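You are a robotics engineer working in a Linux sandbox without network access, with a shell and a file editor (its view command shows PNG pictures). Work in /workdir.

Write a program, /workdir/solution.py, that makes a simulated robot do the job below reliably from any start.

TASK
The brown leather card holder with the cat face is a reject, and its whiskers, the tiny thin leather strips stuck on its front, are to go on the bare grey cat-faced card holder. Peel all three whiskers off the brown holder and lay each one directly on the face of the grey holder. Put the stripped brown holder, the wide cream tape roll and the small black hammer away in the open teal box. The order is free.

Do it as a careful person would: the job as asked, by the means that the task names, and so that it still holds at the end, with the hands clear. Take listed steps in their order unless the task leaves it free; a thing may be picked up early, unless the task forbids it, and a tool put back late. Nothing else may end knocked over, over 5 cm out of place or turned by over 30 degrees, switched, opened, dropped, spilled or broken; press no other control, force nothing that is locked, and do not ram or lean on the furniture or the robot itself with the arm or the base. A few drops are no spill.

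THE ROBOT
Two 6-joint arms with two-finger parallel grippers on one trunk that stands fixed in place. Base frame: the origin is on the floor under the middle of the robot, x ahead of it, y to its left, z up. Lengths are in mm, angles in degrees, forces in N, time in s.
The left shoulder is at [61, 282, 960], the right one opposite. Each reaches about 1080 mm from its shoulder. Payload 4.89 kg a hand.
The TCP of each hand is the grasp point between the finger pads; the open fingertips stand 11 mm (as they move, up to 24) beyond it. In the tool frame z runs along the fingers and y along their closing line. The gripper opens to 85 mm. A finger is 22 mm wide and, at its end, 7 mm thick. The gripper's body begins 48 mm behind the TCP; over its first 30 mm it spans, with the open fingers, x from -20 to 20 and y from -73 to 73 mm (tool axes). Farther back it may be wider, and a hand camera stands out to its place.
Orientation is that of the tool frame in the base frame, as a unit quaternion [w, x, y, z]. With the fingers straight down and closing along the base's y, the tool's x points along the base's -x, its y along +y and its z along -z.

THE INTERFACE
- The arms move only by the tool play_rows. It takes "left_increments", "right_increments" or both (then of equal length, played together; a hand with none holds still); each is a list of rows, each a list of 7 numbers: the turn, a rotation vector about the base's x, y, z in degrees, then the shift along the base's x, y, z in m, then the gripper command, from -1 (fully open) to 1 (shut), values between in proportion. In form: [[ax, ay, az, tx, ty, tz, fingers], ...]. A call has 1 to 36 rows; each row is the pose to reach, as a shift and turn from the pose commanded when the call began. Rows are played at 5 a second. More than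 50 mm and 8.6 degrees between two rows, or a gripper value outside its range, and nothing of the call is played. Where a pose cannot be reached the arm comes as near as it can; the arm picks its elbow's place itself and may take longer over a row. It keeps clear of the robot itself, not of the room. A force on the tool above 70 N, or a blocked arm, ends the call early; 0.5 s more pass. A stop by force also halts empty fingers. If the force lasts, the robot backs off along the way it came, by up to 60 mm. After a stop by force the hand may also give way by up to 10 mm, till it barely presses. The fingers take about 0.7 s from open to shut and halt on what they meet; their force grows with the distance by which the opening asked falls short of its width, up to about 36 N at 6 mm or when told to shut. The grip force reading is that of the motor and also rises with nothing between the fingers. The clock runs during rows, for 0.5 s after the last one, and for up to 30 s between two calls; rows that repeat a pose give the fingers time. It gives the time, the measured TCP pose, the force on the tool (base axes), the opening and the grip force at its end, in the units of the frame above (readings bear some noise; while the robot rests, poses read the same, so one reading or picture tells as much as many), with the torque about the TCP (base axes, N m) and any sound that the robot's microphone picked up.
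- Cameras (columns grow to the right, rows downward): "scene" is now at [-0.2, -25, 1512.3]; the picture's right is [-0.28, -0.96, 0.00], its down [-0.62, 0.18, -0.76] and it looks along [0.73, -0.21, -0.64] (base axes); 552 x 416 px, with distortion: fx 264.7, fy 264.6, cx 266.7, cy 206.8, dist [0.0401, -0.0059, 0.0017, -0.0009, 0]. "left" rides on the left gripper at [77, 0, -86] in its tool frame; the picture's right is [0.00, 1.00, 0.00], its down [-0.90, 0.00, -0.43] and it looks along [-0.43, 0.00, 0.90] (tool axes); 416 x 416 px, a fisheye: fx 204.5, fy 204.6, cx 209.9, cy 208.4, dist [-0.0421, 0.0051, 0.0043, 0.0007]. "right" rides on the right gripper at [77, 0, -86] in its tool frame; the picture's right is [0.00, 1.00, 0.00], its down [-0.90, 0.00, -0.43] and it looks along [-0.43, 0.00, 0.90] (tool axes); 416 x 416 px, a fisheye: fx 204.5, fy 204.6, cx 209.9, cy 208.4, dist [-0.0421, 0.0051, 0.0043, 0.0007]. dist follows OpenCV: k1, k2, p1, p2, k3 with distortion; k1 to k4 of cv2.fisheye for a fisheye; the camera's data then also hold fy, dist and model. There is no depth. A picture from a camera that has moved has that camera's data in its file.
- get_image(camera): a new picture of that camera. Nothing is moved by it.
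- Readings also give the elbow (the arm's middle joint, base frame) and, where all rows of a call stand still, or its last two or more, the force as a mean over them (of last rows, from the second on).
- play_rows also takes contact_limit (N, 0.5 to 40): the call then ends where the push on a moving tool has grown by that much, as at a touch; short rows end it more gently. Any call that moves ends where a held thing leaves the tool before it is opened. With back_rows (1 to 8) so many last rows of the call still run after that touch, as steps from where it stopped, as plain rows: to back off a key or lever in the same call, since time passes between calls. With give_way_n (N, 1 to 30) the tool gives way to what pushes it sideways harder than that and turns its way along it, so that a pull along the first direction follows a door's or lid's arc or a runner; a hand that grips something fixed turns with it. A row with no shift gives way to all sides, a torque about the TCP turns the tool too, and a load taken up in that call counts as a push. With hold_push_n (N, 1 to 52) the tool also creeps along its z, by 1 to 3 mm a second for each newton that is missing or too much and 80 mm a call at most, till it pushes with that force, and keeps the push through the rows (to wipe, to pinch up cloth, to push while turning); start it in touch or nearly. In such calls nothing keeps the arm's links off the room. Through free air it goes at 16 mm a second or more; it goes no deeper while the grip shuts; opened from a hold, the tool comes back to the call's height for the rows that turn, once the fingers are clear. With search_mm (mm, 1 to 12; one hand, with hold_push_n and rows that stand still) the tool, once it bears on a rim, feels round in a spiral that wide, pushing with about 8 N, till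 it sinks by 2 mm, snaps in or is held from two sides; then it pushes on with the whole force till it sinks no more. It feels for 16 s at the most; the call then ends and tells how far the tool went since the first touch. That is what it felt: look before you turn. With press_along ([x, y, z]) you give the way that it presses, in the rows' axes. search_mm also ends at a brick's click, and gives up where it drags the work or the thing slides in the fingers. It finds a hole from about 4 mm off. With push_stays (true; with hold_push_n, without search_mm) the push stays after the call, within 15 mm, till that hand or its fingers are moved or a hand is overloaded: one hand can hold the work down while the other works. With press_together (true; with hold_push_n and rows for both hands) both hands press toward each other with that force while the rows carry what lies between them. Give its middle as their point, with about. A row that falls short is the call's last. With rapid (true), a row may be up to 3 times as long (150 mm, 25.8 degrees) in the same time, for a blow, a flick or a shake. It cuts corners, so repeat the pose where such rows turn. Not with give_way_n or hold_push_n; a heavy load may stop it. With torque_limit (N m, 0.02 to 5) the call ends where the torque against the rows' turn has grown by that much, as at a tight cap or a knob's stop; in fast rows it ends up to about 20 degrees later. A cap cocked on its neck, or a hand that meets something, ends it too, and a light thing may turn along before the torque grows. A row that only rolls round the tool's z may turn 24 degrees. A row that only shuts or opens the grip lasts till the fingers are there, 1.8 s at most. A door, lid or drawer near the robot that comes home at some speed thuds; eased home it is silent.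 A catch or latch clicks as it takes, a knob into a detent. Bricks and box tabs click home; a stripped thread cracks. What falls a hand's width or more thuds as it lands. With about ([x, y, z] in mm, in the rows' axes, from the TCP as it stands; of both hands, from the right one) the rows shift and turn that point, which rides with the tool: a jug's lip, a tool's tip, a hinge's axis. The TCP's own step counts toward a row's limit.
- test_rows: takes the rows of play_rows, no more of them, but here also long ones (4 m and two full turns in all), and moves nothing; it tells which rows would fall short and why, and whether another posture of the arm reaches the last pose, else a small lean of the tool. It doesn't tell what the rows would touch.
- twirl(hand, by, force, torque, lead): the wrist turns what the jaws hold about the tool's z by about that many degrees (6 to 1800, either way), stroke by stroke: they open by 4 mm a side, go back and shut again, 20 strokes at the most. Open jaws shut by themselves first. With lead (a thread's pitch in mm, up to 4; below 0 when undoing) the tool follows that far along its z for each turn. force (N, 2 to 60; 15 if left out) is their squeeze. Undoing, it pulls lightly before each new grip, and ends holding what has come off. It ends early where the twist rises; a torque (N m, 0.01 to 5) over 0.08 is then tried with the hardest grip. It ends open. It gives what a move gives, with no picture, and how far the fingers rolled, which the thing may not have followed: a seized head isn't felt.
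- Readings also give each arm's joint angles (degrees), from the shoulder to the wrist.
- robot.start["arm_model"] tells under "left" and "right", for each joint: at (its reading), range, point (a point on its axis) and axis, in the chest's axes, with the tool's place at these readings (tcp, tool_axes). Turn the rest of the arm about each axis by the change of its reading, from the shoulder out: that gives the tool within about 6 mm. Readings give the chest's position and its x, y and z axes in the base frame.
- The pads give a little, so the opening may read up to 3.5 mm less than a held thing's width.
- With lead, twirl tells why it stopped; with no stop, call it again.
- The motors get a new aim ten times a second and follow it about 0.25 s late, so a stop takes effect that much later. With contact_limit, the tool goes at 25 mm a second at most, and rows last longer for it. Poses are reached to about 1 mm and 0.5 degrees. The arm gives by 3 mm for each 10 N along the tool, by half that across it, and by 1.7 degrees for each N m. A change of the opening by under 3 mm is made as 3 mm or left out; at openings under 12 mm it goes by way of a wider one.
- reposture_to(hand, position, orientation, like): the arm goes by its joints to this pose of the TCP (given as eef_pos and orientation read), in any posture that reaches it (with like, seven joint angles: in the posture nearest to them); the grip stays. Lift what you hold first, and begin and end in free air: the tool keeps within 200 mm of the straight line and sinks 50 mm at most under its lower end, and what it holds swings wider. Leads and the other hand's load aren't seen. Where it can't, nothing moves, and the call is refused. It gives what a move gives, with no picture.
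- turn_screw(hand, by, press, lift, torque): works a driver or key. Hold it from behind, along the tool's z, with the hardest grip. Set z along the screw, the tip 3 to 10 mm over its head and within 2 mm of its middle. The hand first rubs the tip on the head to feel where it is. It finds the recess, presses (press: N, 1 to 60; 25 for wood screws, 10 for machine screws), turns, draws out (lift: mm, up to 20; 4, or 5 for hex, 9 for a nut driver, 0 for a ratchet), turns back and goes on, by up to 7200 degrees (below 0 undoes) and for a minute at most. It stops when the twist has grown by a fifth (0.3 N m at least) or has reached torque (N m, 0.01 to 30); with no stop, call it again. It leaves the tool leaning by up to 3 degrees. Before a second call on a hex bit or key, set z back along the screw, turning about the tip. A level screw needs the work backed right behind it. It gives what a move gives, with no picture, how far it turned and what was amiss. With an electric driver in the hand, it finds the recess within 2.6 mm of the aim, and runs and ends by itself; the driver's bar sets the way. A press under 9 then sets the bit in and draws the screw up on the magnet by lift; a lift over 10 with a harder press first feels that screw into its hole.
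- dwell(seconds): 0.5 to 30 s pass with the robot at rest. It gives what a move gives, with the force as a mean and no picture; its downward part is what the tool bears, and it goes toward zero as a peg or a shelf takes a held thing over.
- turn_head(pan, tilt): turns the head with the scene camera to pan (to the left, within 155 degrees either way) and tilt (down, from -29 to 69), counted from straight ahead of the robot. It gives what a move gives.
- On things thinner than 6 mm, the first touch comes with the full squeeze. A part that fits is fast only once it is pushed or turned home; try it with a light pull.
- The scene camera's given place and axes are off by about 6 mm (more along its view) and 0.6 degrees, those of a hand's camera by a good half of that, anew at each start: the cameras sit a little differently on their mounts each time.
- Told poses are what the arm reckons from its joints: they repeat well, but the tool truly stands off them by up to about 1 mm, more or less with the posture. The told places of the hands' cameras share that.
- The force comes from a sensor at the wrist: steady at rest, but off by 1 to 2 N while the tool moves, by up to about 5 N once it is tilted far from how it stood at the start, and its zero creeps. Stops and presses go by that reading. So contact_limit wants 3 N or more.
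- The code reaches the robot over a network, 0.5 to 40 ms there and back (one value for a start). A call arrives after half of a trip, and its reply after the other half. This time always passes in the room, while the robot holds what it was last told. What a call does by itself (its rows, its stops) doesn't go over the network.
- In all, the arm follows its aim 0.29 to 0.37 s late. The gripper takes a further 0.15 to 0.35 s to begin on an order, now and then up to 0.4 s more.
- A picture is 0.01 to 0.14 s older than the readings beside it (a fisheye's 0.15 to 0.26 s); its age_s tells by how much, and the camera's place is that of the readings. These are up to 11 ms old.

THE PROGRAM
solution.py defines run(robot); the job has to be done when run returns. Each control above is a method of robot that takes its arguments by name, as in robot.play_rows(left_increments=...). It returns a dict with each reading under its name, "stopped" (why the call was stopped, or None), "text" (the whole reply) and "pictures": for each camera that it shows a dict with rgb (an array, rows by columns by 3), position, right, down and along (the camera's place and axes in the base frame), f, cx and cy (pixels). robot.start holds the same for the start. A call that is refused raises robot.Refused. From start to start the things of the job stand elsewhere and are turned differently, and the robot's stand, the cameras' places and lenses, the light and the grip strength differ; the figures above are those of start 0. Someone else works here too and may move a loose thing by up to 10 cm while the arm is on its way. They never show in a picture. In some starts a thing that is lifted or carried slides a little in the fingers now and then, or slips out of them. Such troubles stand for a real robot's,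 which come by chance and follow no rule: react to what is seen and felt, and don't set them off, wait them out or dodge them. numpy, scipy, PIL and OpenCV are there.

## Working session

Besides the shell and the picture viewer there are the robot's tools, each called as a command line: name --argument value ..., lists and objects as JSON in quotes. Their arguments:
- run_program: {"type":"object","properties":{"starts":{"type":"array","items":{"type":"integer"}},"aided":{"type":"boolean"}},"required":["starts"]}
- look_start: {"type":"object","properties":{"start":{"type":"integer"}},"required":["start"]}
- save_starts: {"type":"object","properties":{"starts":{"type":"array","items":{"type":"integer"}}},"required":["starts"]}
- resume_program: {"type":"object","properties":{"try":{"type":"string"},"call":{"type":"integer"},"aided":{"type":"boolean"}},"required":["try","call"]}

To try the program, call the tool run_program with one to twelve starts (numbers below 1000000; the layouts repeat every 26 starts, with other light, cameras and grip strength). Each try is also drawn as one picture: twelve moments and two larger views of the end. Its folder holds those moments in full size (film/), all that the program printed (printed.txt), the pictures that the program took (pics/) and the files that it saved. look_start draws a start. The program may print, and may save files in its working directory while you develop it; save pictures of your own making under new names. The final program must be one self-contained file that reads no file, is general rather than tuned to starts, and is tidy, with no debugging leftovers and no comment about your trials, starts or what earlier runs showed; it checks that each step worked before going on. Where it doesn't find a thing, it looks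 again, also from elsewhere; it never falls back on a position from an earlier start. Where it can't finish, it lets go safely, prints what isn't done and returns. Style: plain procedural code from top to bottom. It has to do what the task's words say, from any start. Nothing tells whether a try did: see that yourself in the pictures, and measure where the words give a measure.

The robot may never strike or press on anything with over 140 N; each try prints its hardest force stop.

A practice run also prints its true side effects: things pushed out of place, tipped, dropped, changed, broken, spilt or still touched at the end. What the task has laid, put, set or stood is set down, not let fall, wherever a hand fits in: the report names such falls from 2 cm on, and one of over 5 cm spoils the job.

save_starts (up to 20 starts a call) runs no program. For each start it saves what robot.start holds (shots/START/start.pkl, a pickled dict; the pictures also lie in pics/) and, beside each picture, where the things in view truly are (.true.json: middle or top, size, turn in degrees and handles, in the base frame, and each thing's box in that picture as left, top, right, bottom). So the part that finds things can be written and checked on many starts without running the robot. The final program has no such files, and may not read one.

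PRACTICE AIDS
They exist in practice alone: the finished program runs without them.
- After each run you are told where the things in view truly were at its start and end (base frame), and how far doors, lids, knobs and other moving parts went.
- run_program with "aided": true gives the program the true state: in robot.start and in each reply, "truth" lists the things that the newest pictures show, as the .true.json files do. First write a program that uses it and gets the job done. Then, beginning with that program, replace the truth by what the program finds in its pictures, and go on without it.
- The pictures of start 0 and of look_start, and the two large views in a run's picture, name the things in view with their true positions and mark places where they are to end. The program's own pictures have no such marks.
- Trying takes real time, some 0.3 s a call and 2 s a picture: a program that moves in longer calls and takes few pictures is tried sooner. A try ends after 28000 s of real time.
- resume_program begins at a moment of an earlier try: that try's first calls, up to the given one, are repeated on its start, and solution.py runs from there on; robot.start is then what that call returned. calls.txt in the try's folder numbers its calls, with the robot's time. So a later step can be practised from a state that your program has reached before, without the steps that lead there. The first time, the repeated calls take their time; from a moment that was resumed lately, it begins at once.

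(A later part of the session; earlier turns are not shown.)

```bash
cd /workdir; cat dev/p2b_find.py
```

```text
# ---------------------------------------------------------------- finding things by their outlines

def outline(corners, cue, closed=True):
    """Points along an anticlockwise outline, as rows of place, outward normal and colour cue."""
    corners = np.array(corners, float)
    rows = []
    for a, b in zip(corners, np.roll(corners, -1, 0) if closed else corners[1:]):
        count, along = max(round(np.linalg.norm(b - a) / 3.0), 1), unit(b - a)
        rows += [(*(a + (b - a) * (i + 0.5) / count), along[1], -along[0], *cue) for i in range(count)]
    return np.array(rows)


def circle(radius):
    angles = np.radians(np.arange(0.0, 360.0, 7.5))
    return radius * np.stack([np.cos(angles), np.sin(angles)], 1)


def ring(cue):
    return np.r_[outline(circle(TAPE_OUTER), cue), outline(circle(TAPE_INNER)[::-1], cue)]


def mirrored(corners):
    return corners + [(-x, y) for x, y in corners[::-1]]


# A cue weighs the logarithms of red, green and blue; it is higher inside the outline than outside.
REDDER, DULLER, DARKER = (6.5, -6.5, 0.0), (2.7, -4.0, -1.4), (-0.7, -0.7, -0.7)
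CREAMIER, LESS_TEAL, LIGHTER = (11.0, 0.0, -8.5), (12.0, -6.0, -6.0), (3.0, 2.0, 0.0)
POCKET = mirrored([(50, -36.5), (50, 22), (10, 21), (7, 14.5), (2, 12.5)])
EARS = mirrored([(50, 22), (50, 27), (39, 37), (28, 33), (12, 36)])

# For each thing: the height of its outline, the turn after which it looks the same, and the outline.
SHAPES = {
    "brown holder": (2.5, 360, np.r_[outline(POCKET, REDDER), outline(EARS, DULLER, closed=False)]),
    "brown holder's back": (4.0, 360, outline([(50, -36.5)] + EARS + [(-50, -36.5)], REDDER)),
    "grey holder": (2.5, 360, outline([(50, -36.5)] + EARS + [(-50, -36.5)], DULLER)),
    "tape roll": (TAPE_HEIGHT, 1, ring(CREAMIER)),
    "tape roll in the box": (TAPE_HEIGHT, 1, ring(LIGHTER)),
    "hammer": (8.0, 360, outline([(-80, -27.5), (-63, -27.5), (-63, -6), (79, -7), (79, 7), (-63, 6), (-63, 27.5),
                                  (-80, 27.5)], DARKER)),
    "box": (BOX_RIM, 90, outline(mirrored([(63, -63), (63, 63)]), LESS_TEAL)),
}
SURE = {"brown holder": 0.76, "grey holder": 0.8, "tape roll": 0.62, "hammer": 0.8, "box": 0.72}   # match to be trusted


def likely_poses(view, name, centre, radius):
    """The few poses around a centre at which the thing's outline matches the picture's edges best."""
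    height, symmetry, rows = SHAPES[name]
    rows = rows[::2]
    cell = max(1.5, (camera_pose(view)[2, 3] - BENCH - height) / 120.0)
    rim, side = int(np.hypot(rows[:, 0], rows[:, 1]).max() / cell) + 1, 2 * int(radius / cell) + 1
    points = grid(shift(*centre + height * UP), *[(side // 2 + rim) * cell] * 2, cell)
    level, seen = top_down(view, points, "level")
    cues, kinds = np.unique(rows[:, 4:], axis=0, return_inverse=True)
    facing = {}
    for kind, cue in enumerate(cues.astype(np.float32)):
        down_y, down_x = np.gradient(-4.0 * cv2.GaussianBlur(level @ cue, (0, 0), 1.3))
        steep = np.hypot(down_x, down_y) + 1e-6
        for way, (x, y) in enumerate(circle(1.0)[::2].astype(np.float32)):
            facing[kind, way] = np.where(seen, (x * down_x + y * down_y) * np.tanh(steep) / steep, np.float32(0.3))
    best, best_yaw = np.full((side, side), -np.inf), np.zeros((side, side))
    for yaw in np.arange(0.0, symmetry, 5.0):
        spots = np.round(rows[:, :2] @ turn("z", yaw)[:2, :2].T / cell).astype(int) + rim
        ways = np.round((np.degrees(np.arctan2(rows[:, 3], rows[:, 2])) + yaw) / 15.0).astype(int) % 24
        score = np.zeros((side, side), np.float32)
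        for (x, y), kind, way in zip(spots, kinds.ravel(), ways):
            score += facing[kind, way][y:y + side, x:x + side]
        best_yaw[score > best] = yaw
        best = np.maximum(best, score)
    poses = []
    for _ in range(40):
        y, x = np.unravel_index(np.argmax(best), best.shape)
        poses.append(shift(*points[y + rim, x + rim] - height * UP) @ turn("z", best_yaw[y, x]))
        cv2.circle(best, (int(x), int(y)), round(20 / cell), -len(rows), -1)
    return list(itertools.islice((pose for pose in poses if has_its_colours(view, name, pose)), 4)) or poses[:1]


def fit_outline(view, name, pose, share=0.7):
    """Slides and turns the outline onto the picture's edges; gives the pose and how well they match (up to 1).

    The match falls where less than the given share of the outline is in view.
    """
    height, symmetry, rows = SHAPES[name]
    offsets = np.arange(-60, 61) * 0.25
    span = round((1.2 + 0.005 * np.linalg.norm(camera_pose(view)[:3, 3] - pose[:3, 3])) / 0.25)
    lever = np.radians(rows[:, 0] * rows[:, 3] - rows[:, 1] * rows[:, 2])
    across = np.insert(rows[:, None, :2] + offsets[:, None] * rows[:, None, 2:4], 2, height, axis=-1)
    for pace in (2.0, 0.7, 0.25):
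        level, seen = top_down(view, carry(pose, across), "level")
        profile = np.sum(level * rows[:, None, 4:], -1)
        seen = np.roll(seen, span, 1) & np.roll(seen, -span, 1)
        steps = seen * (np.roll(profile, span, 1) - np.roll(profile, -span, 1))
        steps[:, :span] = steps[:, -span:] = 0.0
        paces = pace * np.arange(-3, 4)
        moves = np.array(list(itertools.product(paces, paces, 0.8 * paces if symmetry > 1 else [0.0])))
        slid = np.clip(np.round(moves @ np.c_[rows[:, 2:4], lever].T / 0.25).astype(int) + 60, 0, 120)
        met = steps[np.arange(len(rows)), slid]
        best = np.argmax(np.sum(met / (2.0 + np.abs(met)), 1))
        pose = pose @ shift(*moves[best, :2]) @ turn("z", moves[best, 2])
    return pose, np.tanh(met[best]).sum() / max(seen[:, 60].sum(), share * len(rows))


def has_its_colours(view, name, pose):
    """Tells the brown holder from the grey one, the hammer from shapes on the tan floor, the box by its walls."""
    if "holder" in name:
        level, seen = top_down(view, grid(pose @ shift(0.0, -8.0, FACE), 44, 20, 4.0), "level")
        return seen.any() and (np.median(redness(level)[seen]) > 0.22) == ("brown" in name)
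    if name == "hammer":
        level, seen = top_down(view, grid(pose @ shift(-25.0), 70, 40, 4.0), "level")
        return seen.any() and np.percentile((level[..., 0] - level[..., 2])[seen], 25) < 0.15
    if name == "box":
        level, seen = top_down(view, grid(raised(pose, BOX_RIM), 52, 52, 4.0), "level")
        inside = redness(level)[seen]
        if len(inside) < 50 or np.percentile(inside, 6) < max(np.median(inside) - 0.35, -0.13):
            return False
        walls = [pose @ turn("z", side) @ shift(BOX_OUTER, 0.0, 55.0) @ turn("y", 90) for side in range(0, 360, 90)]
        facing = [grid(wall, 36, 54, 9.0) for wall in walls if (camera_pose(view)[:3, 3] - wall[:3, 3]) @ wall[:3, 2] > 30.0]
        if facing:
            level, seen = top_down(view, np.array(facing), "level")
            return seen.sum() < 20 or np.median(redness(level)[seen]) < -0.27
    return True


def redness(level):
    return level[..., 0] - level[..., 1]


def spot(view, name, centre, radius):
    """The best match for a thing within a radius of a point of the surface it lies on."""
    shapes = [name] + ["brown holder's back"] * (name == "brown holder" and now["stripped"])
    fits = [fit_outline(view, shape, pose) for shape in shapes for pose in likely_poses(view, shape, centre, radius)]
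    return max(((pose, match * has_its_colours(view, name, pose)) for pose, match in fits), key=lambda fit: fit[1])


# ---------------------------------------------------------------- finding whiskers

STRIP_CELL = 0.5
STRIP = np.array([(x, 0.0, 0.0) for x in np.linspace(-WHISKER_LENGTH / 2, WHISKER_LENGTH / 2, 9)])
NOSE = np.c_[circle(4.5)[::6] + (0.0, -7.5), np.full(8, FACE)]


def disc(diameter):
    return cv2.getStructuringElement(cv2.MORPH_ELLIPSE, (2 * round(diameter / STRIP_CELL / 2) + 1,) * 2)


def holders_out():
    return [now[name] for name in ("brown holder", "grey holder") if name not in now["stowed"]]


def strips(evidence, points, least):
    """The whisker-long streaks in a map of evidence (0 to 1) over a grid of points, the clearest first."""
    evidence, found = evidence.astype(np.float32), []
    half = round(11.0 / STRIP_CELL)
    lines = np.zeros((18, 2 * half + 1, 2 * half + 1), np.float32)
    for line, end in zip(lines, np.round(half * np.array([turn("z", 10 * i)[:2, 0] for i in range(18)])).astype(int)):
        cv2.line(line, (half - end).tolist(), (half + end).tolist(), 1.0)
    for _ in range(6):
        widened = cv2.dilate(evidence, disc(2.0))
        scores = np.array([cv2.filter2D(widened, -1, line / line.sum(), borderType=cv2.BORDER_CONSTANT) for line in lines])
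        way, y, x = np.unravel_index(np.argmax(scores), scores.shape)
        if scores[way, y, x] < least:
            break
        pose = shift(*points[y, x]) @ turn("z", 10 * way)
        for _ in range(5):
            along, across = np.abs(places_in(pose, points))
            near = (along < 17.5) & (across < 3.5)
            weights = np.minimum(evidence[near], 0.5) ** 3 + 1e-9
            axis = np.linalg.eigh(np.cov(points[near, :2].T, aweights=weights))[1][:, 1]
            pose = shift(*np.average(points[near], 0, weights)) @ turn("z", np.degrees(np.arctan2(axis[1], axis[0])))
        if evidence[(along > 19.0) & (along < 30.0) & (across < 3.5)].sum() < 0.5 * evidence[near].sum():
            found.append(pose)
        evidence[(along < 17.5) & (across < 4.5)] = 0.0
    return found


def red_streaks(level):
    """Evidence for thin things that are redder than their ground, away from the bench's edge and the tan floor."""
    red = cv2.GaussianBlur(redness(level), (0, 0), 1.0)
    ground = cv2.blur(cv2.morphologyEx(red, cv2.MORPH_OPEN, disc(8.0)), (9, 9))
    floor = (level[..., 1] - level[..., 2] > np.maximum(red + 0.12, 0.27)).astype(np.uint8)
    floor = cv2.dilate(cv2.erode(floor, disc(6.0)), disc(44.0))
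    return np.clip((red - np.maximum(ground + 0.05, 0.1)) / 0.12, 0.0, 1.0) * (floor == 0)


def stuck_whiskers(sightings):
    """The whiskers on the brown holder, in its frame. Brown on brown, they show by their dark flanks alone."""
    points = grid(shift(0.0, -8.0, FACE), 64, 44, STRIP_CELL)
    x, y = np.abs(points[..., 0]), points[..., 1]
    plain = (x < 44.0) & (y > -30.5) & (y < 18.5) & (np.hypot(x, y - 21.5) > 11.5)
    beyond = (x > 51.0) | (y < -38.0) | (y > 23.0) | (np.hypot(x, y - 22.5) < 7.0)
    streaks = []
    for view, pose in sightings:
        level, seen = top_down(view, carry(pose, points), "level")
        dark = cv2.morphologyEx(cv2.GaussianBlur(level[..., :2].mean(-1), (0, 0), 0.7), cv2.MORPH_BLACKHAT, disc(3.0))
        flanks = np.clip((dark - np.median(dark[plain]) * 2.0) / 0.08, 0.0, 1.0)
        streaks.append(cv2.dilate(seen * (flanks * plain + red_streaks(level) * beyond), disc(2.0)))
    return strips(np.mean(streaks, 0), points, 0.68)


def loose_whiskers(view, frame, points):
    """The whiskers that stand out by their colour on a grid of points, both in the given frame."""
    level, seen = top_down(view, carry(frame, points), "level")
    return strips(red_streaks(level) * seen, points, 0.5)
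```

```bash
cd /workdir; cat dev/p3_plan.py
```

```text
# ---------------------------------------------------------------- ways to take and to place

def resting(pose, points, z):
    """The pose, raised or lowered until the lowest of its points lies at height z."""
    return raised(pose, z - carry(pose, points)[:, 2].min())


def pad_corners(width):
    return np.array([(x, y * (width / 2 + 7.5), fingertip(width)) for x in (-11, 11) for y in (-1, 1)])


def pinch(x, y, yaw, pitch, roll, width, z):
    """A tool pose whose fingertips reach down to height z with their lowest stretch at (x, y)."""
    pose = pointing_down(yaw, pitch, roll)
    lowest = np.array([np.clip(pitch / 15.0, -1.0, 1.0) * 7.0, 0.0, fingertip(width)])
    pose[:2, 3] = np.array([x, y]) - (pose[:3, :3] @ lowest)[:2]
    return resting(pose, pad_corners(width), z)


def nearness(poses):
    """How far places in the box's frame lie from its middle towards the robot."""
    return poses[..., :2, 3] @ unit(np.linalg.inv(now["box"])[:2, 3])


def holder_ways():
    """The holder is taken across its pocket near one end and let in with its other end first.

    Where it lies face down, its brown back shows at the ears, and it is taken across them.
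    """
    holder = now["brown holder"]
    level, seen = top_down(now["views"][-1], grid(holder @ shift(0.0, 28.0, FACE), 40, 2, 2.0), "level")
    face_down = seen.any() and np.median(redness(level)[seen]) > 0.22
    middle, width = (0.0, 74.0) if face_down else (-8.0, 59.0)
    body = np.array([(x * 51.0, y * 37.5, z) for x in (-1, 1) for y in (-1, 1) for z in (0.0, FACE)])
    grasps, places = [], []
    for end in (0, 180):
        crowded = sum(max(clutter(holder @ turn("z", end) @ shift(-36.0, y)) - 12.0, 0.0) for y in (-52.0, 52.0))
        for flip, pitch in itertools.product((0, 180), range(0, 41, 8)):
            grasp = shift(0.0, middle) @ turn("z", end) @ pinch(-36.0, 0.0, flip, -pitch if flip else pitch, 0.0, width, 0.0)
            grasps.append((grasp, 0.2 * pitch + 5.0 * (flip == 0) + crowded, end))
        for side, slope, ahead, aside in itertools.product(range(0, 360, 90), range(30, 66, 4), range(-8, 25, 8), (-6, 0, 6)):
            place = turn("z", side) @ shift(ahead, aside) @ turn("y", slope) @ turn("z", end)
            short = max(45.0 - ahead - 51.0 * np.cos(np.radians(slope)), 0.0)
            places.append((resting(place, body, BOX_FLOOR), 1.5 * slope + 2.0 * short, end))
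    return dict(body=body, grasps=grasps, places=places, wide=width + 11.0, held=(width - 7.0, width + 7.0),
                free=width + 9.0, feel=8.0, leeway=14.0)


def tape_ways():
    """The roll is taken by its wall and let in with its other side first, towards the box's near corner."""
    body = np.array([(x, y, z) for x, y in circle(TAPE_OUTER)[::2] for z in (0.0, TAPE_HEIGHT)])
    wall = (TAPE_OUTER + TAPE_INNER) / 2
    grasps, places = [], []
    for around in range(0, 360, 30):
        for flip, pitch in itertools.product((0, 180), (-30, -15, 0, 15, 30)):
            grasp = turn("z", around) @ pinch(0.0, wall, flip, pitch, 0.0, 6.0, 6.0 - abs(pitch) / 15.0)
            grasps.append((grasp, 0.4 * abs(pitch) + clutter(now["tape roll"] @ turn("z", around) @ shift(0.0, 58.0)), around))
        for side, slope, x, y in itertools.product(range(0, 360, 45), (6, 12, 18, 24), (-10, 0, 10), (-10, 0, 10)):
            place = shift(x, y) @ turn("z", side) @ turn("x", slope) @ turn("z", -around)
            places.append((resting(place, body, BOX_FLOOR), slope - 0.5 * nearness(place), around))
    return dict(body=body, grasps=grasps, places=places, wide=22.0, held=(2.0, 12.0), free=16.0, feel=0.0, leeway=20.0)


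def clutter(pose):
    """How unlike the bare cloth the latest picture looks around a place where a finger is to go down."""
    level, seen = top_down(now["views"][-1], grid(pose, 22, 12, 2.0), "level")
    around, seen_around = top_down(now["views"][-1], grid(pose, 120, 120, 8.0), "level")
    if not seen.any():
        return 20.0
    return 15.0 * (np.percentile(level[seen] @ DULLER, 80) - np.percentile(around[seen_around] @ DULLER, 15))


def hammer_ways():
    """The hammer is longer than the box: it goes in head first and leans from corner to corner."""
    half, radius = HAMMER_LENGTH / 2, HEAD_THICKNESS / 2
    body = np.array([(x - half + radius, y * HEAD_LENGTH / 2, z + radius) for y in (-1, 1)
                     for x, z in ((radius, 0), (-radius, 0), (0, radius), (0, -radius))]
                    + [(x, y, 1.0) for x in np.linspace(-60.0, half, 15) for y in (-7.0, 7.0)])
    grasps, places = [], []
    for x, flip, pitch, roll in itertools.product((-20, -5, 10, 25, 40), (0, 180), range(-40, 41, 10), range(-24, 25, 12)):
        grasp = pinch(x, 0.0, flip, pitch, roll, 14.0, 1.0)
        grasps.append((grasp, 0.5 * (x + 20) + 30.0 * (x > 25) + 0.5 * abs(pitch) + 2.0 * abs(roll), 0))
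    for corner, slope, gap, roll in itertools.product(range(45, 360, 90), (35, 40, 45, 52, 60), (40, 46, 54), (-20, 0, 20)):
        head = turn("z", corner) @ shift(gap - BOX_INNER * 2 ** 0.5)
        place = head @ turn("y", -slope) @ turn("x", roll) @ shift(half - radius, 0.0, -radius)
        cost = slope + max(gap, 46) + 0.15 * nearness(head) + 1.5 * abs(roll)
        places.append((resting(place, body, BOX_FLOOR), cost, 0))
    return dict(body=body, grasps=grasps, places=places, wide=38.0, held=(7.0, 20.0), free=28.0, feel=0.0, leeway=40.0)


WAYS = {"brown holder": holder_ways, "tape roll": tape_ways, "hammer": hammer_ways}


def room_inside(poses, points):
    """How far points that enter the box stay from its walls; the poses are in the box's frame."""
    spots = carry(poses, points)
    return np.maximum(BOX_INNER - np.abs(spots[..., :2]).max(-1), spots[..., 2] - BOX_RIM).min(-1)


def room_outside(poses, width):
    """How far a hand at these poses stays from the outside of the box."""
    if "box" not in now:
        return np.full(poses.shape[:-2], np.inf)
    spots = carry(np.linalg.inv(now["box"]) @ poses, hand_outline(width))
    return np.maximum(np.abs(spots[..., :2]).max(-1) - BOX_OUTER, spots[..., 2] - BOX_RIM).min(-1)


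def best_drop(hand, ways, grasp, key, start, spare):
    """The cheapest placement in the box for a thing held at this grasp, as its cost and the tool's pose."""
    places = np.array([place for place, _, other in ways["places"] if other == key])
    costs = np.array([cost for _, cost, other in ways["places"] if other == key])
    drops = now["box"] @ places @ grasp
    good = reachable(hand, drops, spare) & reachable(hand, raised(drops, OVER_RIM), spare)
    if not good.any():
        return np.inf, None
    places, drops, costs = places[good], drops[good], costs[good]
    room = np.minimum(room_inside(places, ways["body"]), room_inside(places @ grasp, hand_outline(ways["free"])))
    costs = costs + 0.15 * tilt_of(drops) + 3.0 * np.maximum(8.0 - room, 0.0) + np.where(room < 3.5, np.inf, 0.0)
    costs += 0.15 * np.maximum(twist_between(hand, start, drops) - 40.0, 0.0)
    return costs.min(), drops[np.argmin(costs)]


def stopover(hand, grasp, start):
    """The tool's pose that sets a held thing down where the brown holder lay; None if that can't be done."""
    drops = np.array([now["free place"] @ turn("z", yaw) @ grasp for yaw in range(0, 360, 15)])
    good = reachable(hand, drops, 6.0) & reachable(hand, raised(drops, OVER_RIM), 6.0)
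    drops = drops[good & (room_outside(drops, OPEN) > 8.0) & ("brown holder" in now["stowed"])]
    return drops[np.argmin(twist_between(hand, start, drops))] if len(drops) else None


def best_grasp(name, ways, hands):
    """The hand and the grasp that bring a thing into the box with the least tilting and the most room."""
    body = hand_outline(ways["wide"])
    options = []
    for hand, (grasp, cost, key) in itertools.product(hands, ways["grasps"]):
        pick = now[name] @ grasp
        if not (reachable(hand, pick, 6.0) and reachable(hand, at_height(pick, TRAVEL), 6.0)):
            continue
        if carry(pick, body)[body[:, 2] < -30.0, 2].min() < BENCH + 22.0 or room_outside(pick, ways["wide"]) < 8.0:
            continue
        cost += sum(40.0 * (apart(pick, failed) < 25.0) for failed in now["failed"]) + 10.0 * (hand != now["hand"])
        onward = best_drop(hand, ways, grasp, key, pick, 6.0)[0]
        if not np.isfinite(onward) and stopover(hand, grasp, pick) is not None:
            onward = 500.0
        options.append((cost + onward, hand, grasp, key))
    cost, hand, grasp, key = min(options, key=lambda option: option[0], default=(np.inf, None, None, None))
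    if not np.isfinite(cost):
        raise Trouble(f"neither arm can bring the {name} into the box")
    return hand, grasp, key


def gaps_to(poses, points, half_x, half_y):
    """How far points stay outside a rectangle around each pose."""
    if not len(points):
        return np.full(poses.shape[:-2], np.inf)
    local = np.abs(carry(np.linalg.inv(poses), np.asarray(points)))
    return np.maximum(local[..., 0] - half_x, local[..., 1] - half_y).min(-1)


def points_of(whiskers):
    return [point for whisker in whiskers for point in carry(whisker, STRIP)]


def cheapest(hand, poses, costs, width, what):
    """The number of the cheapest tool pose that is in reach and clear of the box."""
    costs = costs + 0.02 * twist_between(hand, now["aim"][hand], poses)
    for index in np.argsort(np.where(reachable(hand, poses, 4.0), costs, np.inf))[:3000]:
        if reachable(hand, poses[index], 4.0) and room_outside(poses[index], width) > 8.0:
            return index
    raise Trouble("the hand can't get to " + what)


def relief(points, whiskers=(), margin=0.0):
    """How high the holders and these whiskers stand over the bench, at the points or within a margin of them."""
    height = np.zeros(points.shape[:-1])
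    for holder in holders_out():
        x, y = places_in(holder, points)
        nose = np.hypot(x, y + 7.5) < 4.5 + margin
        lip = 0.2 * np.maximum(y + margin - 11.0, 0.0) * (np.abs(x) < 35.0 + margin)
        height += (FACE - 0.5 + nose + lip) * (np.abs(x) < 51.0 + margin) * (np.abs(y + 7.5) < 30.0 + margin)
    for whisker in whiskers:
        x, y = places_in(whisker, points)
        height += 6.0 * (np.abs(x) < WHISKER_LENGTH / 2 + margin) * (np.abs(y) < 2.5 + margin)
    return height


def underside(whisker):
    """Points along a whisker, at the heights at which it rests on what lies under it."""
    along = np.linspace(-1.0, 1.0, 27)
    points = carry(whisker, along[:, None] * STRIP[-1])
    lines = np.linspace(-4.0, 4.0, 33)[:, None] * along
    lines += (relief(points) - lines).max(1, keepdims=True)
    points[:, 2] = BENCH + lines[np.argmin(lines.mean(1))]
    return points


def rise_to_rest(poses, grip, whiskers, margin):
    """How far each tool pose must be raised for the fingertips to stay on top of all that they sweep over."""
    across = np.linspace(np.mean(grip["held"]) / 2, grip["wide"] / 2 + 7.5, 5)
    soles = carry(poses, np.array([(x, side * y, fingertip(grip["wide"]))
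                                   for x in np.linspace(-11.0, 11.0, 12) for y in across for side in (1, -1)]))
    return (BENCH + relief(soles, whiskers, margin) - soles[..., 2]).max(1)


def pinches(grip):
    """The grasps of one kind in a whisker's frame, and their costs on level ground.

    A whisker is curved and may roll out of a pinch across it, most of all where the pads span all of it.
    """
    if grip is BY_ENDS:
        shapes = [(0.0, y, yaw, roll, 0.04 * y * y + 0.5 * abs(roll))
                  for y in range(-8, 9) for yaw in (90, -90) for roll in range(-6, 7, 3)]
    else:
        shapes = [(x, 0.0, yaw, 0.0, 9.0 + 0.12 * (abs(x) - 9.0) ** 2) for x in range(-16, 17) for yaw in (0, 180)]
    return (np.array([pinch(x, y, yaw, 0.0, roll, grip["wide"], 0.0) for x, y, yaw, roll, _ in shapes]),
            np.array([shape[-1] for shape in shapes]))


def whisker_grasp(hand, base, whiskers, others):
    """The whisker that is best taken first, the kind of pinch, the grasp, and how much higher the fingers will land.

    The pads have to reach down to the whisker's underside, without treading on another whisker.
    """
    placed = [now[base] @ whisker for whisker in whiskers + others]
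    options, poses, costs = [], [], []
    for index, grip in itertools.product(range(len(whiskers)), (BY_ENDS, BY_SIDES)):
        grasps, cost = pinches(grip)
        picks, crowd = placed[index] @ grasps, placed[:index] + placed[index + 1:]
        x, _, z = np.moveaxis(carry(np.linalg.inv(picks), underside(placed[index])), -1, 0)
        short = np.where(np.abs(x) < 10.5, z, -np.inf).max(1) - fingertip(grip["wide"])
        for margin, weight in ((0.3, 8.0), (1.5, 2.0), (3.0, 0.7)):
            cost += weight * np.maximum(short + rise_to_rest(picks, grip, crowd, margin) - 0.6 * (grip is BY_ENDS), 0.0)
        for failed in now["failed"]:
            alike = np.abs(picks[:, :3, 1] @ failed[:3, 1])
            cost += alike * np.maximum(12.0 - 0.6 * np.linalg.norm(picks[:, :2, 3] - failed[:2, 3], axis=1), 0.0)
        options += [(index, grip, grasp, rise) for grasp, rise in zip(grasps, rise_to_rest(picks, grip, [], 1.5))]
        poses, costs = poses + list(picks), costs + list(cost)
    best = cheapest(hand, np.array(poses), np.array(costs), BY_ENDS["wide"], "a whisker")
    return options[best]


def whisker_place(hand, grip, grasp, laid):
    """Where on the grey holder's face the held whisker goes: beside the nose, and clear of those laid before."""
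    x, y, yaw = np.reshape(np.meshgrid(np.arange(-33, 34, 6), np.arange(-26, 11, 3), np.arange(0, 360, 15)), (3, -1))
    places = np.tile(np.eye(4), (len(x), 1, 1))
    places[:, :3, :3] = Rotation.from_rotvec(yaw[:, None] * UP, degrees=True).as_matrix()
    places[:, :3, 3] = np.c_[x, y, np.full(len(x), FACE)]
    drops, crowd = now["grey holder"] @ places @ grasp, [now["grey holder"] @ whisker for whisker in laid]
    costs = np.min([np.hypot(x - a, y - b) for a, b in ((-27, 1), (-27, -18), (27, -8))], 0)
    costs += 0.15 * np.abs((yaw + 90) % 180 - 90) + 0.2 * np.maximum(twist_between(hand, now["aim"][hand], drops) - 40.0, 0.0)
    costs += 4.0 * (rise_to_rest(drops, grip, crowd, 0.5) + rise_to_rest(drops, grip, crowd, 3.0))
    costs += 4.0 * np.maximum(5.0 - gaps_to(places, points_of(laid) + list(NOSE), WHISKER_LENGTH / 2, 2.5), 0.0)
    costs += 10.0 * np.maximum(6.0 - inside_face(places), 0.0)
    return places[cheapest(hand, drops, costs, grip["wide"], "the grey holder's face")]


def inside_face(whiskers):
    """How far whiskers, given in a holder's frame, stay inside the edge of its face."""
    points = carry(whiskers, STRIP)
    return np.minimum(50.0 - np.abs(points[..., 0]), 29.0 - np.abs(points[..., 1] + 7.5)).min(-1)
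```

```bash
cd /workdir; cat dev/p4_job.py
```

```text
# ---------------------------------------------------------------- getting about

def move(hand, *goals, **options):
    stopped = go(hand, *goals, **options)
    if stopped:
        raise Trouble(stopped)


def shifted_along_arm(hand, poses, distances):
    """Copies of the poses, moved level away from the shoulder by each of the distances."""
    poses = np.repeat(poses[..., None, :, :], len(distances), -3)
    poses[..., :2, 3] += np.asarray(distances)[:, None] * unit(poses[..., :2, 3] - SHOULDER[hand][:2])
    return poses


def within_reach(hand, pose):
    poses = shifted_along_arm(hand, pose, sorted(range(-300, 300, 5), key=abs))
    stretch = posture(hand, poses)[0]
    return poses[np.argmax((stretch > STRETCH_MIN) & (stretch < STRETCH_MAX))]


def route(hand, goal, width, lowest):
    """The poses that lead up and across to a goal: no lower than told, and high enough to clear the box."""
    start = now["aim"][hand]
    for height in np.arange(lowest, max(lowest, TRAVEL) + 61.0, 20.0):
        up, over = (within_reach(hand, at_height(pose, max(pose[2, 3], height))) for pose in (start, goal))
        if room_outside(way_between(hand, up, over)[::12], max(width, now["width"][hand])).min() > 8.0:
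            break
    return [up] * bool(up[2, 3] > start[2, 3] + 1.0), [over] * bool(over[2, 3] > goal[2, 3] + 1.0)


def travel(hand, goal, width=None, lowest=TRAVEL, settle=2, step=40.0):
    """Goes up, across and down to the goal; the fingers open no wider before they are up."""
    width = now["width"][hand] if width is None else width
    up, over = route(hand, goal, width, lowest)
    if up and width > now["width"][hand]:
        move(hand, up.pop(), step=step)
    move(hand, *up, *over, goal, width=width, settle=settle, step=step)


def bring(hand, goal, lowest):
    """Eases the load off its ground and takes it to the goal by the direct way."""
    start = now["aim"][hand]
    up, over = route(hand, goal, now["width"][hand], lowest)
    easing = [raised(start, 3.0), raised(start, 10.0)] if start[2, 3] < LOW - 10.0 else []
    move(hand, *easing, *up, *over, goal, step=45.0, settle=2)
    check_hold()


def park(hand):
    travel(hand, shift(530.0, SIDE[hand] * 500.0, BENCH + 400.0) @ pointing_down(0.0), OPEN, settle=0)


def use(hand):
    """Clears the way for a hand and, the first time, finds how its camera sits from views of the bench."""
    if now["hand"] != hand:
        park(HANDS[hand == HANDS[0]])
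        now["hand"] = hand
    if hand not in now["surveys"]:
        near, far = now["survey line"]
        views = []
        for part, height, twist, pitch in ((0.1, 280, -80, 0), (1.0, 280, 80, 0), (0.5, 230, 0, 10),
                                           (0.3, 260, 130, 0), (0.7, 260, -130, 0)):
            views.append(look_at(near + part * (far - near), height, twist, pitch))
            if len(views) >= 3 and calibrate(views):
                break
        now["surveys"][hand] = views


# ---------------------------------------------------------------- looking

def look():
    hand = now["hand"]
    now["views"].append(as_view(hand, now["robot"].get_image(camera=hand)["pictures"][hand]))
    return now["views"][-1]


def viewpoint(target, height, yaw, pitch):
    """The tool pose that puts the camera at this height, with the target in clear view beside the fingers."""
    pose = pointing_down(yaw, pitch)
    eye = on_bench(*target[:2], yaw) @ shift(-height * np.tan(np.radians(pitch + 10.0)), 0.0, height)
    pose[:3, 3] = eye[:3, 3] - pose[:3, :3] @ CAMERA_IN_TOOL
    return pose


def look_at(target, height, twist=None, pitch=0):
    """Takes a picture of a point on the bench from above, as nearly as the arm allows."""
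    hand = now["hand"]
    twist = posture(hand, now["aim"][hand])[1] if twist is None else twist
    pulls = np.array([0, -20, 20, -50, 50, -90, 90, -140, 140, -200, -300, -450])
    choices = list(itertools.product((0, 40, 110), range(0, 360, 15), (-15, 0, 10, 20, 30)))
    poses = shifted_along_arm(hand, np.array([viewpoint(target, height + more, *rest) for more, *rest in choices]), pulls)
    costs = (np.array([0.5 * more + abs(lean - pitch) for more, _, lean in choices])[:, None] + 0.6 * np.abs(pulls)
             + 0.2 * np.abs(posture(hand, poses)[1] - twist) + np.where(reachable(hand, poses, 12.0), 0.0, np.inf))
    for pose in poses.reshape(-1, 4, 4)[np.argsort(costs.ravel())]:
        if room_outside(pose, OPEN) > 15.0:
            travel(hand, pose, OPEN)
            return look()


def sightings(name, views):
    """Where these views seem to show a thing, the best match first."""
    found = []
    for view in views:
        eye = camera_pose(view)
        ahead = np.clip((BENCH - eye[2, 3]) / min(eye[2, 2], -0.5) * (0.5 if view["fisheye"] else 1.0), 0.0, None)
        centre = np.r_[(eye[:3, 3] + ahead * eye[:3, 2])[:2], BENCH]
        found.append(spot(view, name, centre, min(1.4 * (eye[2, 3] - BENCH), 600.0)))
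    return [pose for pose, match in sorted(found, key=lambda fit: -fit[1])
            if match > 0.68 * SURE[name] and pose[0, 3] > ROBOT_FRONT]


def follow(name, leads, height):
    """Looks from close above at places where a thing may be; gives the view that shows it for sure, or None."""
    tried = []
    while leads and len(tried) < 5:
        lead = leads.pop(0)
        looks = sum(apart(lead, other) < 40.0 for other in tried)
        if looks < 2:
            tried.append(lead)
            twist = (posture(now["hand"], now["aim"][now["hand"]])[1] + 270.0) % 360.0 - 180.0 if looks else None
            view = look_at(lead[:3, 3], height, twist)
            pose, match = spot(view, name, lead[:3, 3], 130.0)
            if match > SURE[name] and apart(pose, lead) < 50.0:
                now[name] = pose
                return view
            leads = sightings(name, [view]) + leads
    return None


def locate(name, height=260.0):
    """Finds a thing from close above: where it was, where pictures hint at it, or else all over the bench."""
    hand, known = now["hand"], [now[other][:3, 3] for other in (name, "box", "brown holder") if other in now]
    view = follow(name, [now[name]] if name in now else sightings(name, now["views"][:3] + now["views"][3:][-4:]), height)
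    lookouts = [np.array([x, y, BENCH]) for x in (420, 660, 900) for y in range(-720, 721, 240)
                if 300.0 < np.hypot(x, y - SHOULDER[hand][1]) < 1050.0]
    lookouts = sorted(lookouts, key=lambda point: np.linalg.norm(point - (known or [tool(hand)[:3, 3]])[0]))[:9]
    while view is None and lookouts:
        view = follow(name, sightings(name, [look_at(lookouts.pop(0), 380.0)]), height)
    if view is None:
        raise Trouble(f"the {name} is nowhere to be seen")
    return view


def still_there(name, view, slack):
    """Updates a thing's pose from a view that may show it only in part; tells whether it has stayed put."""
    before = now[name]
    pose, match = fit_outline(view, name, before)
    if match < SURE[name] or apart(pose, before) > 5.0:
        other, better = spot(view, name, before[:3, 3], 125.0)
        if better > match + 0.05:
            pose, match = other, better
    if match < 0.78 * SURE[name]:
        raise Trouble(f"the {name} is not where it was")
    now[name] = pose
    return np.abs(carry(pose, STRIP * 4) - carry(before, STRIP * 4)).max() < slack or (
        SHAPES[name][1] == 1 and apart(pose, before) < slack)


def stayed_put(name, slack):
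    """A glance from where the hand is; tells whether the part of a thing that shows is where it was."""
    pose, match = fit_outline(look(), name, now[name], 0.3)
    return match > 0.6 and np.abs(carry(pose, STRIP * 4) - carry(now[name], STRIP * 4)).max() < slack


def look_past(name, hover, width, **options):
    """Goes near a pose that hovers over a thing, but to where the fingers don't hide the thing, and looks."""
    hand = now["hand"]
    middle = now[name][:3, 3] + SHAPES[name][0] * UP
    poses = np.array([shift(x, y) @ hover for x in range(-150, 151, 10) for y in range(-150, 151, 10)])
    x, y, z = (carry(np.linalg.inv(poses), middle[None])[:, 0] - CAMERA_IN_TOOL).T
    hidden = np.maximum(np.degrees(np.arctan2(-x, z)) - 19.0, 0.0) + np.maximum(np.degrees(np.arctan2(np.abs(y), z)) - 15.0, 0.0)
    costs = hidden + 0.05 * np.linalg.norm(poses[:, :2, 3] - hover[:2, 3], axis=1)
    travel(hand, poses[cheapest(hand, poses, costs, BY_ENDS["wide"], "the " + name)], width, **options)
    return look()


# ---------------------------------------------------------------- the whiskers

def whiskers_on_brown(first_side):
    """Looks at the brown holder's face from close by and from three sides."""
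    hand, name = now["hand"], "brown holder"
    locate(name)
    poses = []
    for side in range(first_side, first_side + 360, 120):
        options = [viewpoint(now[name][:3, 3], height, yaw_of(now[name]) + side + more, 28)
                   for height in (90, 110) for more in (0, 20, -20, 40, -40)]
        poses += [pose for pose in options if reachable(hand, pose, 6.0) and room_outside(pose, OPEN) > 15.0][:1]
    backwards = posture(hand, now["aim"][hand])[1] > 0.0
    seen = []
    for pose in sorted(poses, key=lambda pose: posture(hand, pose)[1], reverse=bool(backwards)):
        travel(hand, pose, OPEN, lowest=LOW + 25.0)
        view = look()
        if not still_there(name, view, 20.0):
            raise Trouble("the brown holder was moved")
        seen.append((view, now[name]))
    if len(seen) < 2:
        raise Trouble("the brown holder can't be seen from close by")
    calibrate(now["surveys"][hand] + [view for view, _ in seen])
    return stuck_whiskers(seen)


def whiskers_on_grey():
    """The whiskers that lie well on the grey holder's face and those that lie askew, in its frame."""
    view = locate("grey holder", 150.0)
    laid, askew = [], []
    for whisker in loose_whiskers(view, now["grey holder"], grid(shift(0.0, 0.0, FACE), 66, 54, STRIP_CELL)):
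        clear = gaps_to(whisker, points_of(laid) + list(NOSE), WHISKER_LENGTH / 2 - 2.0, 0.5) > 0.0
        (laid if clear and inside_face(whisker) > -1.0 else askew).append(whisker)
    return laid, askew


def dropped_whiskers():
    """Searches the bench outwards from the holders; gives the first whisker that two views agree on."""
    brown, grey = now["brown holder"][:3, 3], now["grey holder"][:3, 3]
    middle = on_bench(*((brown + grey) / 2)[:2], np.degrees(np.arctan2(*(grey - brown)[1::-1])))
    spots = [(0, 0), (-85, 0), (85, 0), (0, 85), (0, -85)] + list(circle(210.0)[::6])
    for target in carry(middle, np.insert(np.array(spots, float), 2, 0.0, axis=1)):
        for whisker in loose_whiskers(look_at(target, 160.0), now["bench"], grid(shift(*target[:2]), 110, 110, STRIP_CELL)):
            placed = now["bench"] @ whisker
            misses = sum(apart(placed, failed) < 20.0 for failed in now["failed"])
            if misses < 4 and inside_face(np.linalg.inv(now["grey holder"]) @ placed) < -1.0:
                view = look_at(placed[:3, 3], 140.0)
                roll, match = spot(view, "tape roll", placed[:3, 3], 60.0)
                if match > 0.7 * SURE["tape roll"] and abs(apart(roll, placed) - TAPE_INNER) < 14.0:
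                    continue
                for again in loose_whiskers(view, now["bench"], grid(shift(*whisker[:3, 3]), 45, 45, STRIP_CELL)):
                    if gaps_to(whisker, [again[:3, 3]], 6.0, 3.0) < 0.0:
                        return [again]
    now["searches"] += 1
    raise Trouble("a whisker is nowhere to be seen")


def take_whisker(base, whiskers, others):
    """Pinches one of the whiskers with the fingertips on its ground; gives the way it is held."""
    hand = now["hand"]
    index, grip, grasp, rise = whisker_grasp(hand, base, whiskers, others)
    hover = raised(now[base] @ whiskers[index] @ grasp, HOVER)
    if base != "bench" and not still_there(base, look_past(base, hover, grip["wide"], lowest=LOW), 20.0):
        raise Trouble(f"the {base} was moved")
    pick = raised(now[base] @ whiskers.pop(index) @ grasp, rise)
    travel(hand, raised(pick, 7.0), grip["wide"], lowest=LOW, step=25.0, settle=1)
    now["failed"].append(pick)
    if not touch(hand, raised(pick, -9.0)) or tool(hand)[2, 3] > pick[2, 3] + 2.5:
        raise Trouble("the fingers found no level ground beside the whisker")
    if grip is BY_ENDS:
        move(hand, raised(now["aim"][hand], fingertip(WHISKER_LENGTH) - fingertip(grip["wide"])))
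        set_fingers(hand, WHISKER_LENGTH - 5.0)
    else:
        for width in (8.0, 0.0):
            press(hand, 3.5)
            set_fingers(hand, width)
    take_up("whisker", pick, grip["held"], carry(np.linalg.inv(grasp), STRIP))
    if base != "bench":
        peel(base)
    return grip, grasp


def peel(base):
    """Rocks the hand over the fingertip nearer the holder's middle and lifts; checks that the holder stays behind."""
    hand = now["hand"]
    start, width = now["aim"][hand], opening(hand)
    side = np.sign((now[base][:3, 3] - start[:3, 3]) @ start[:3, 1])
    pivot = start @ shift(0.0, side * (width / 2 + 7.5), fingertip(width))
    for angle in ROCKS:
        rocked = pivot @ turn("x", side * angle) @ np.linalg.inv(pivot) @ start
        if room_outside(rocked, width) < 2.0:
            rocked = start
        move(hand, rocked, rocked, raised(rocked, 4.0), at_height(start, LOW), settle=1)
        check_hold()
        view, lifted = look(), tool(hand) @ np.linalg.inv(start) @ now[base]
        if fit_outline(view, base, lifted, 0.3)[1] < max(fit_outline(view, base, now[base], 0.3)[1], 0.5):
            return
        touch(hand, start, step=3.0)
    raise Trouble(f"the whisker does not come off the {base}")


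def lay_whisker(grip, grasp, laid):
    """Lays the pinched whisker down on the grey holder's face."""
    hand, name = now["hand"], "grey holder"
    for _ in range(3):
        drop = now[name] @ whisker_place(hand, grip, grasp, laid) @ grasp
        bring(hand, raised(drop, 7.0), LOW)
        if stayed_put(name, 6.0):
            break
        if still_there(name, look_past(name, raised(drop, HOVER), None, lowest=LOW), 4.0):
            bring(hand, raised(drop, 7.0), LOW)
            break
    else:
        raise Trouble("the grey holder keeps moving")
    if not touch(hand, raised(drop, -4.0)):
        raise Trouble("the grey holder's face was not felt")
    move(hand, raised(now["aim"][hand], 0.8))
    release(hand, grip["wide"] - 1.0)
    move(hand, raised(now["aim"][hand], 12.0), step=4.0)


def move_whiskers():
    """Goes on until three whiskers are seen lying on the grey holder's face."""
    stuck, due = [], None
    for round_ in range(14):
        laid, askew = whiskers_on_grey()
        if len(laid) >= 3 and not stuck:
            now["stripped"] = True
            return
        if now["searches"] >= 2:
            break
        try:
            if len(laid) != due and "brown holder" not in now["stowed"]:
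                due = None
                stuck = whiskers_on_brown(-90 + 60 * round_)[:3 - len(laid)]
                now["stripped"] = not stuck
            due = len(laid) + 1
            if stuck:
                hold = take_whisker("brown holder", stuck, [])
            elif askew:
                hold = take_whisker("grey holder", askew, laid)
            else:
                hold = take_whisker("bench", dropped_whiskers(), [])
            lay_whisker(*hold, laid)
        except Trouble as trouble:
            recover(trouble)
    raise Trouble("not all three whiskers lie on the grey holder")


# ---------------------------------------------------------------- holding and letting go

def take_up(name, pick, widths, body):
    """Notes what the fingers have closed on; a pick that gave no hold stays on the list of failed ones."""
    now["load"] = dict(name=name, origin=pick, widths=widths, body=body)
    check_hold()
    now["failed"].pop()


def holding():
    return now["load"]["widths"][0] < opening(now["hand"]) < now["load"]["widths"][1]


def check_hold():
    if not holding():
        raise Trouble(f"the {now['load']['name']} is not between the fingers")


def release(hand, width):
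    set_fingers(hand, width)
    now["load"] = None


def recover(trouble):
    """Sets down what is still in the fingers where it was taken from, and lifts the hand clear."""
    print("Trying again:", trouble)
    hand, load = now["hand"], now["load"]
    if load:
        set_fingers(hand, now["width"][hand])
        try:
            if holding() and np.linalg.norm(tool(hand)[:3, 3] - load["origin"][:3, 3]) > 10.0:
                travel(hand, raised(load["origin"], 20.0), lowest=max(tool(hand)[2, 3], LOW), settle=0)
                touch(hand, raised(load["origin"], -2.0), step=3.0)
        except Trouble as more:
            print("While setting it down:", more)
        release(hand, min(opening(hand) + 11.0, OPEN))
    go(hand, within_reach(hand, at_height(now["aim"][hand], max(now["aim"][hand][2, 3], TRAVEL))), step=25.0)


# ---------------------------------------------------------------- into the box

def take(name):
    """Grips a thing in a way that lets it go into the box; gives that way."""
    hand = best_grasp(name, WAYS[name](), HANDS)[0]
    if hand != now["hand"]:
        use(hand)
        locate("box", 290.0)
        locate(name)
    ways = WAYS[name]()
    hand, grasp, key = best_grasp(name, ways, [hand])
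    travel(hand, raised(now[name] @ grasp, 60.0), ways["wide"])
    if not still_there(name, look(), 10.0):
        raise Trouble(f"the {name} was moved")
    pick = now[name] @ grasp
    move(hand, raised(pick, 14.0 if name == "brown holder" else 24.0), step=20.0)
    now["failed"].append(pick)
    if touch(hand, raised(pick, -ways["feel"]), step=2.0):
        if now["aim"][hand][2, 3] > pick[2, 3] + 5.0:
            raise Trouble(f"the fingers came down on something beside the {name}")
        reach_gain = fingertip(np.mean(ways["held"])) - fingertip(ways["wide"])
        move(hand, raised(now["aim"][hand], max(reach_gain - 0.8, 0.5)))
    set_fingers(hand, 0.0)
    take_up(name, pick, ways["held"], carry(np.linalg.inv(grasp), ways["body"]))
    return ways, grasp, key


def lower_into_box(name, ways, grasp, key):
    hand, lowest = now["hand"], now["load"]["origin"][2, 3] + OVER_RIM
    for _ in range(3):
        cost, drop = best_drop(hand, ways, grasp, key, now["aim"][hand], 0.0)
        if not np.isfinite(cost):
            nearer = stopover(hand, grasp, now["aim"][hand])
            if nearer is not None:
                bring(hand, raised(nearer, OVER_RIM), lowest)
                now["load"]["origin"], now[name] = nearer, nearer @ np.linalg.inv(grasp)
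            raise Trouble(f"the {name} won't go into the box as it is held")
        above = raised(drop, OVER_RIM)
        bring(hand, above, lowest)
        if stayed_put("box", 3.0):
            break
        if still_there("box", look_past("box", above, None, lowest=above[2, 3]), 4.0):
            bring(hand, above, lowest)
            break
    else:
        raise Trouble("the box keeps moving")
    depths = np.arange(0.0, 11.0)
    lower = np.linalg.inv(now["box"]) @ np.array([raised(drop, -depth) for depth in depths])
    depth = np.max(depths * (room_inside(lower, hand_outline(ways["free"])) > 3.0))
    stopped = go(hand, raised(drop, -depth), step=4.0, contact_limit=3.0)
    if holding() and ways["leeway"] < tool(hand)[2, 3] - drop[2, 3] < HEAP:
        # What stands propped up in the box may settle under a light push.
        stopped = go(hand, raised(drop, -depth), step=4.0, contact_limit=6.0)
    if tool(hand)[2, 3] - drop[2, 3] > HEAP:
        go(hand, above, step=15.0)
        raise Trouble(f"the {name} did not get down into the box: {stopped}")
    for _ in range(3):
        release(hand, ways["free"])
        if opening(hand) > ways["free"] - 2.5:
            break
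        # The box's walls bar the fingers, and the box would come up with them.
        set_fingers(hand, 0.0)
        move(hand, raised(now["aim"][hand], 6.0), step=3.0)
    move(hand, above, step=15.0)


def shows_in_box(view, name):
    """The roll shows as a pale ring, the holder as a brown patch and the hammer as a long, unbroken dark line."""
    if name == "tape roll":
        fits = [spot(view, "tape roll in the box", now["box"][:3, 3] + height * UP, 24.0) for height in (6.0, 14.0, 26.0)]
        return max(match for _, match in fits) > 0.4
    level, seen = top_down(view, grid(raised(now["box"], BOX_RIM), 58, 58, 1.0), "level")
    if name == "brown holder":
        return np.sum(seen & (redness(level) > 0.25)) > 250
    pale, runs = np.percentile(level[seen, 0], 90), []
    for yaw in range(0, 180, 4):
        points = grid(turn("z", yaw) @ shift(z=BOX_RIM), 84, 40, 2.0)
        level, seen = top_down(view, carry(now["box"], points), "level")
        red = np.where(seen & (np.abs(points[..., :2]).max(-1) < 59.0), level[..., 0], pale)
        runs.append(cv2.dilate(cv2.blur(red, (3, 2)), np.ones((1, 55), np.uint8)).min())
    return min(runs) < pale - 0.95


def put_away(name):
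    """Goes on until the thing is seen inside the box."""
    if name == "brown holder" and not now["stripped"]:
        raise Trouble("it may still carry a whisker")
    locate(name)
    for _ in range(7):
        if np.abs(carry(np.linalg.inv(now["box"]), now[name][None, :3, 3])[0, :2]).max() < BOX_INNER:
            break
        try:
            lower_into_box(name, *take(name))
        except Trouble as trouble:
            below = on_bench(*tool(now["hand"])[:2, 3], 0.0)
            recover(trouble)
            if follow(name, [now[name], below], 260.0) is not None:
                continue
        if shows_in_box(locate("box", 290.0), name):
            break
        locate(name)
    else:
        raise Trouble(f"the {name} is not in the box")
    now["stowed"].append(name)


# ---------------------------------------------------------------- the job

def get_bearings():
    """Finds the box and the holders, and takes up the hand that reaches both holders."""
    now["hand"] = HANDS[0]
    park(HANDS[1])
    locate("brown holder")
    now["free place"] = now["brown holder"]
    near = now["brown holder"][:3, 3]
    towards = [pose[:3, 3] - near for pose in sightings("box", now["views"][:3]) if apart(pose, now["brown holder"]) > 100.0]
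    now["survey line"] = near, near + 240.0 * unit((towards + [near])[0] * (1.0, 1.0, 0.0))
    use(HANDS[0])
    locate("box", 290.0)
    locate("grey holder", 150.0)
    picks = np.array([raised(now[name], 30.0) @ pointing_down(0.0) for name in ("brown holder", "grey holder")])
    stretches = {hand: posture(hand, picks)[0] for hand in HANDS}
    spares = {hand: min(STRETCH_MAX - stretch.max(), stretch.min() - STRETCH_MIN) for hand, stretch in stretches.items()}
    use(max(HANDS, key=lambda hand: min(spares[hand], 40.0)))


def attempt(what, step, *arguments):
    """Runs a step; where it fails, lets go and notes it as undone."""
    now["undone"].pop(what, None)
    try:
        step(*arguments)
    except Trouble as trouble:
        now["undone"][what] = trouble
        if now["load"]:
            recover(trouble)
    return what not in now["undone"]


def run(robot):
    now.clear()
    now.update(robot=robot, reading=robot.start, bench=shift(z=BENCH), mount={}, surveys={}, failed=[], stowed=[])
    now.update(aim={hand: tool(hand) for hand in HANDS}, width=dict.fromkeys(HANDS, OPEN))
    now.update(load=None, searches=0, stripped=False, undone={})
    now["views"] = [as_view(camera, picture) for camera, picture in robot.start["pictures"].items()]
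    if attempt("the whole job", get_bearings):
        whisker_hand = now["hand"]
        laid = attempt("moving the whiskers", move_whiskers)
        # The flat things go in first. What would not go in gets another turn once the next thing is out of its way.
        for name in ("brown holder", "tape roll", "brown holder", "hammer", "brown holder", "tape roll"):
            if name not in now["stowed"]:
                attempt(f"putting the {name} away", put_away, name)
        if laid and attempt("checking the whiskers again", use, whisker_hand):
            attempt("keeping the whiskers on the grey holder", move_whiskers)
    attempt("drawing the hand back", park, now["hand"])
    for what, trouble in now["undone"].items():
        print(f"Not done: {what} ({trouble})")
```

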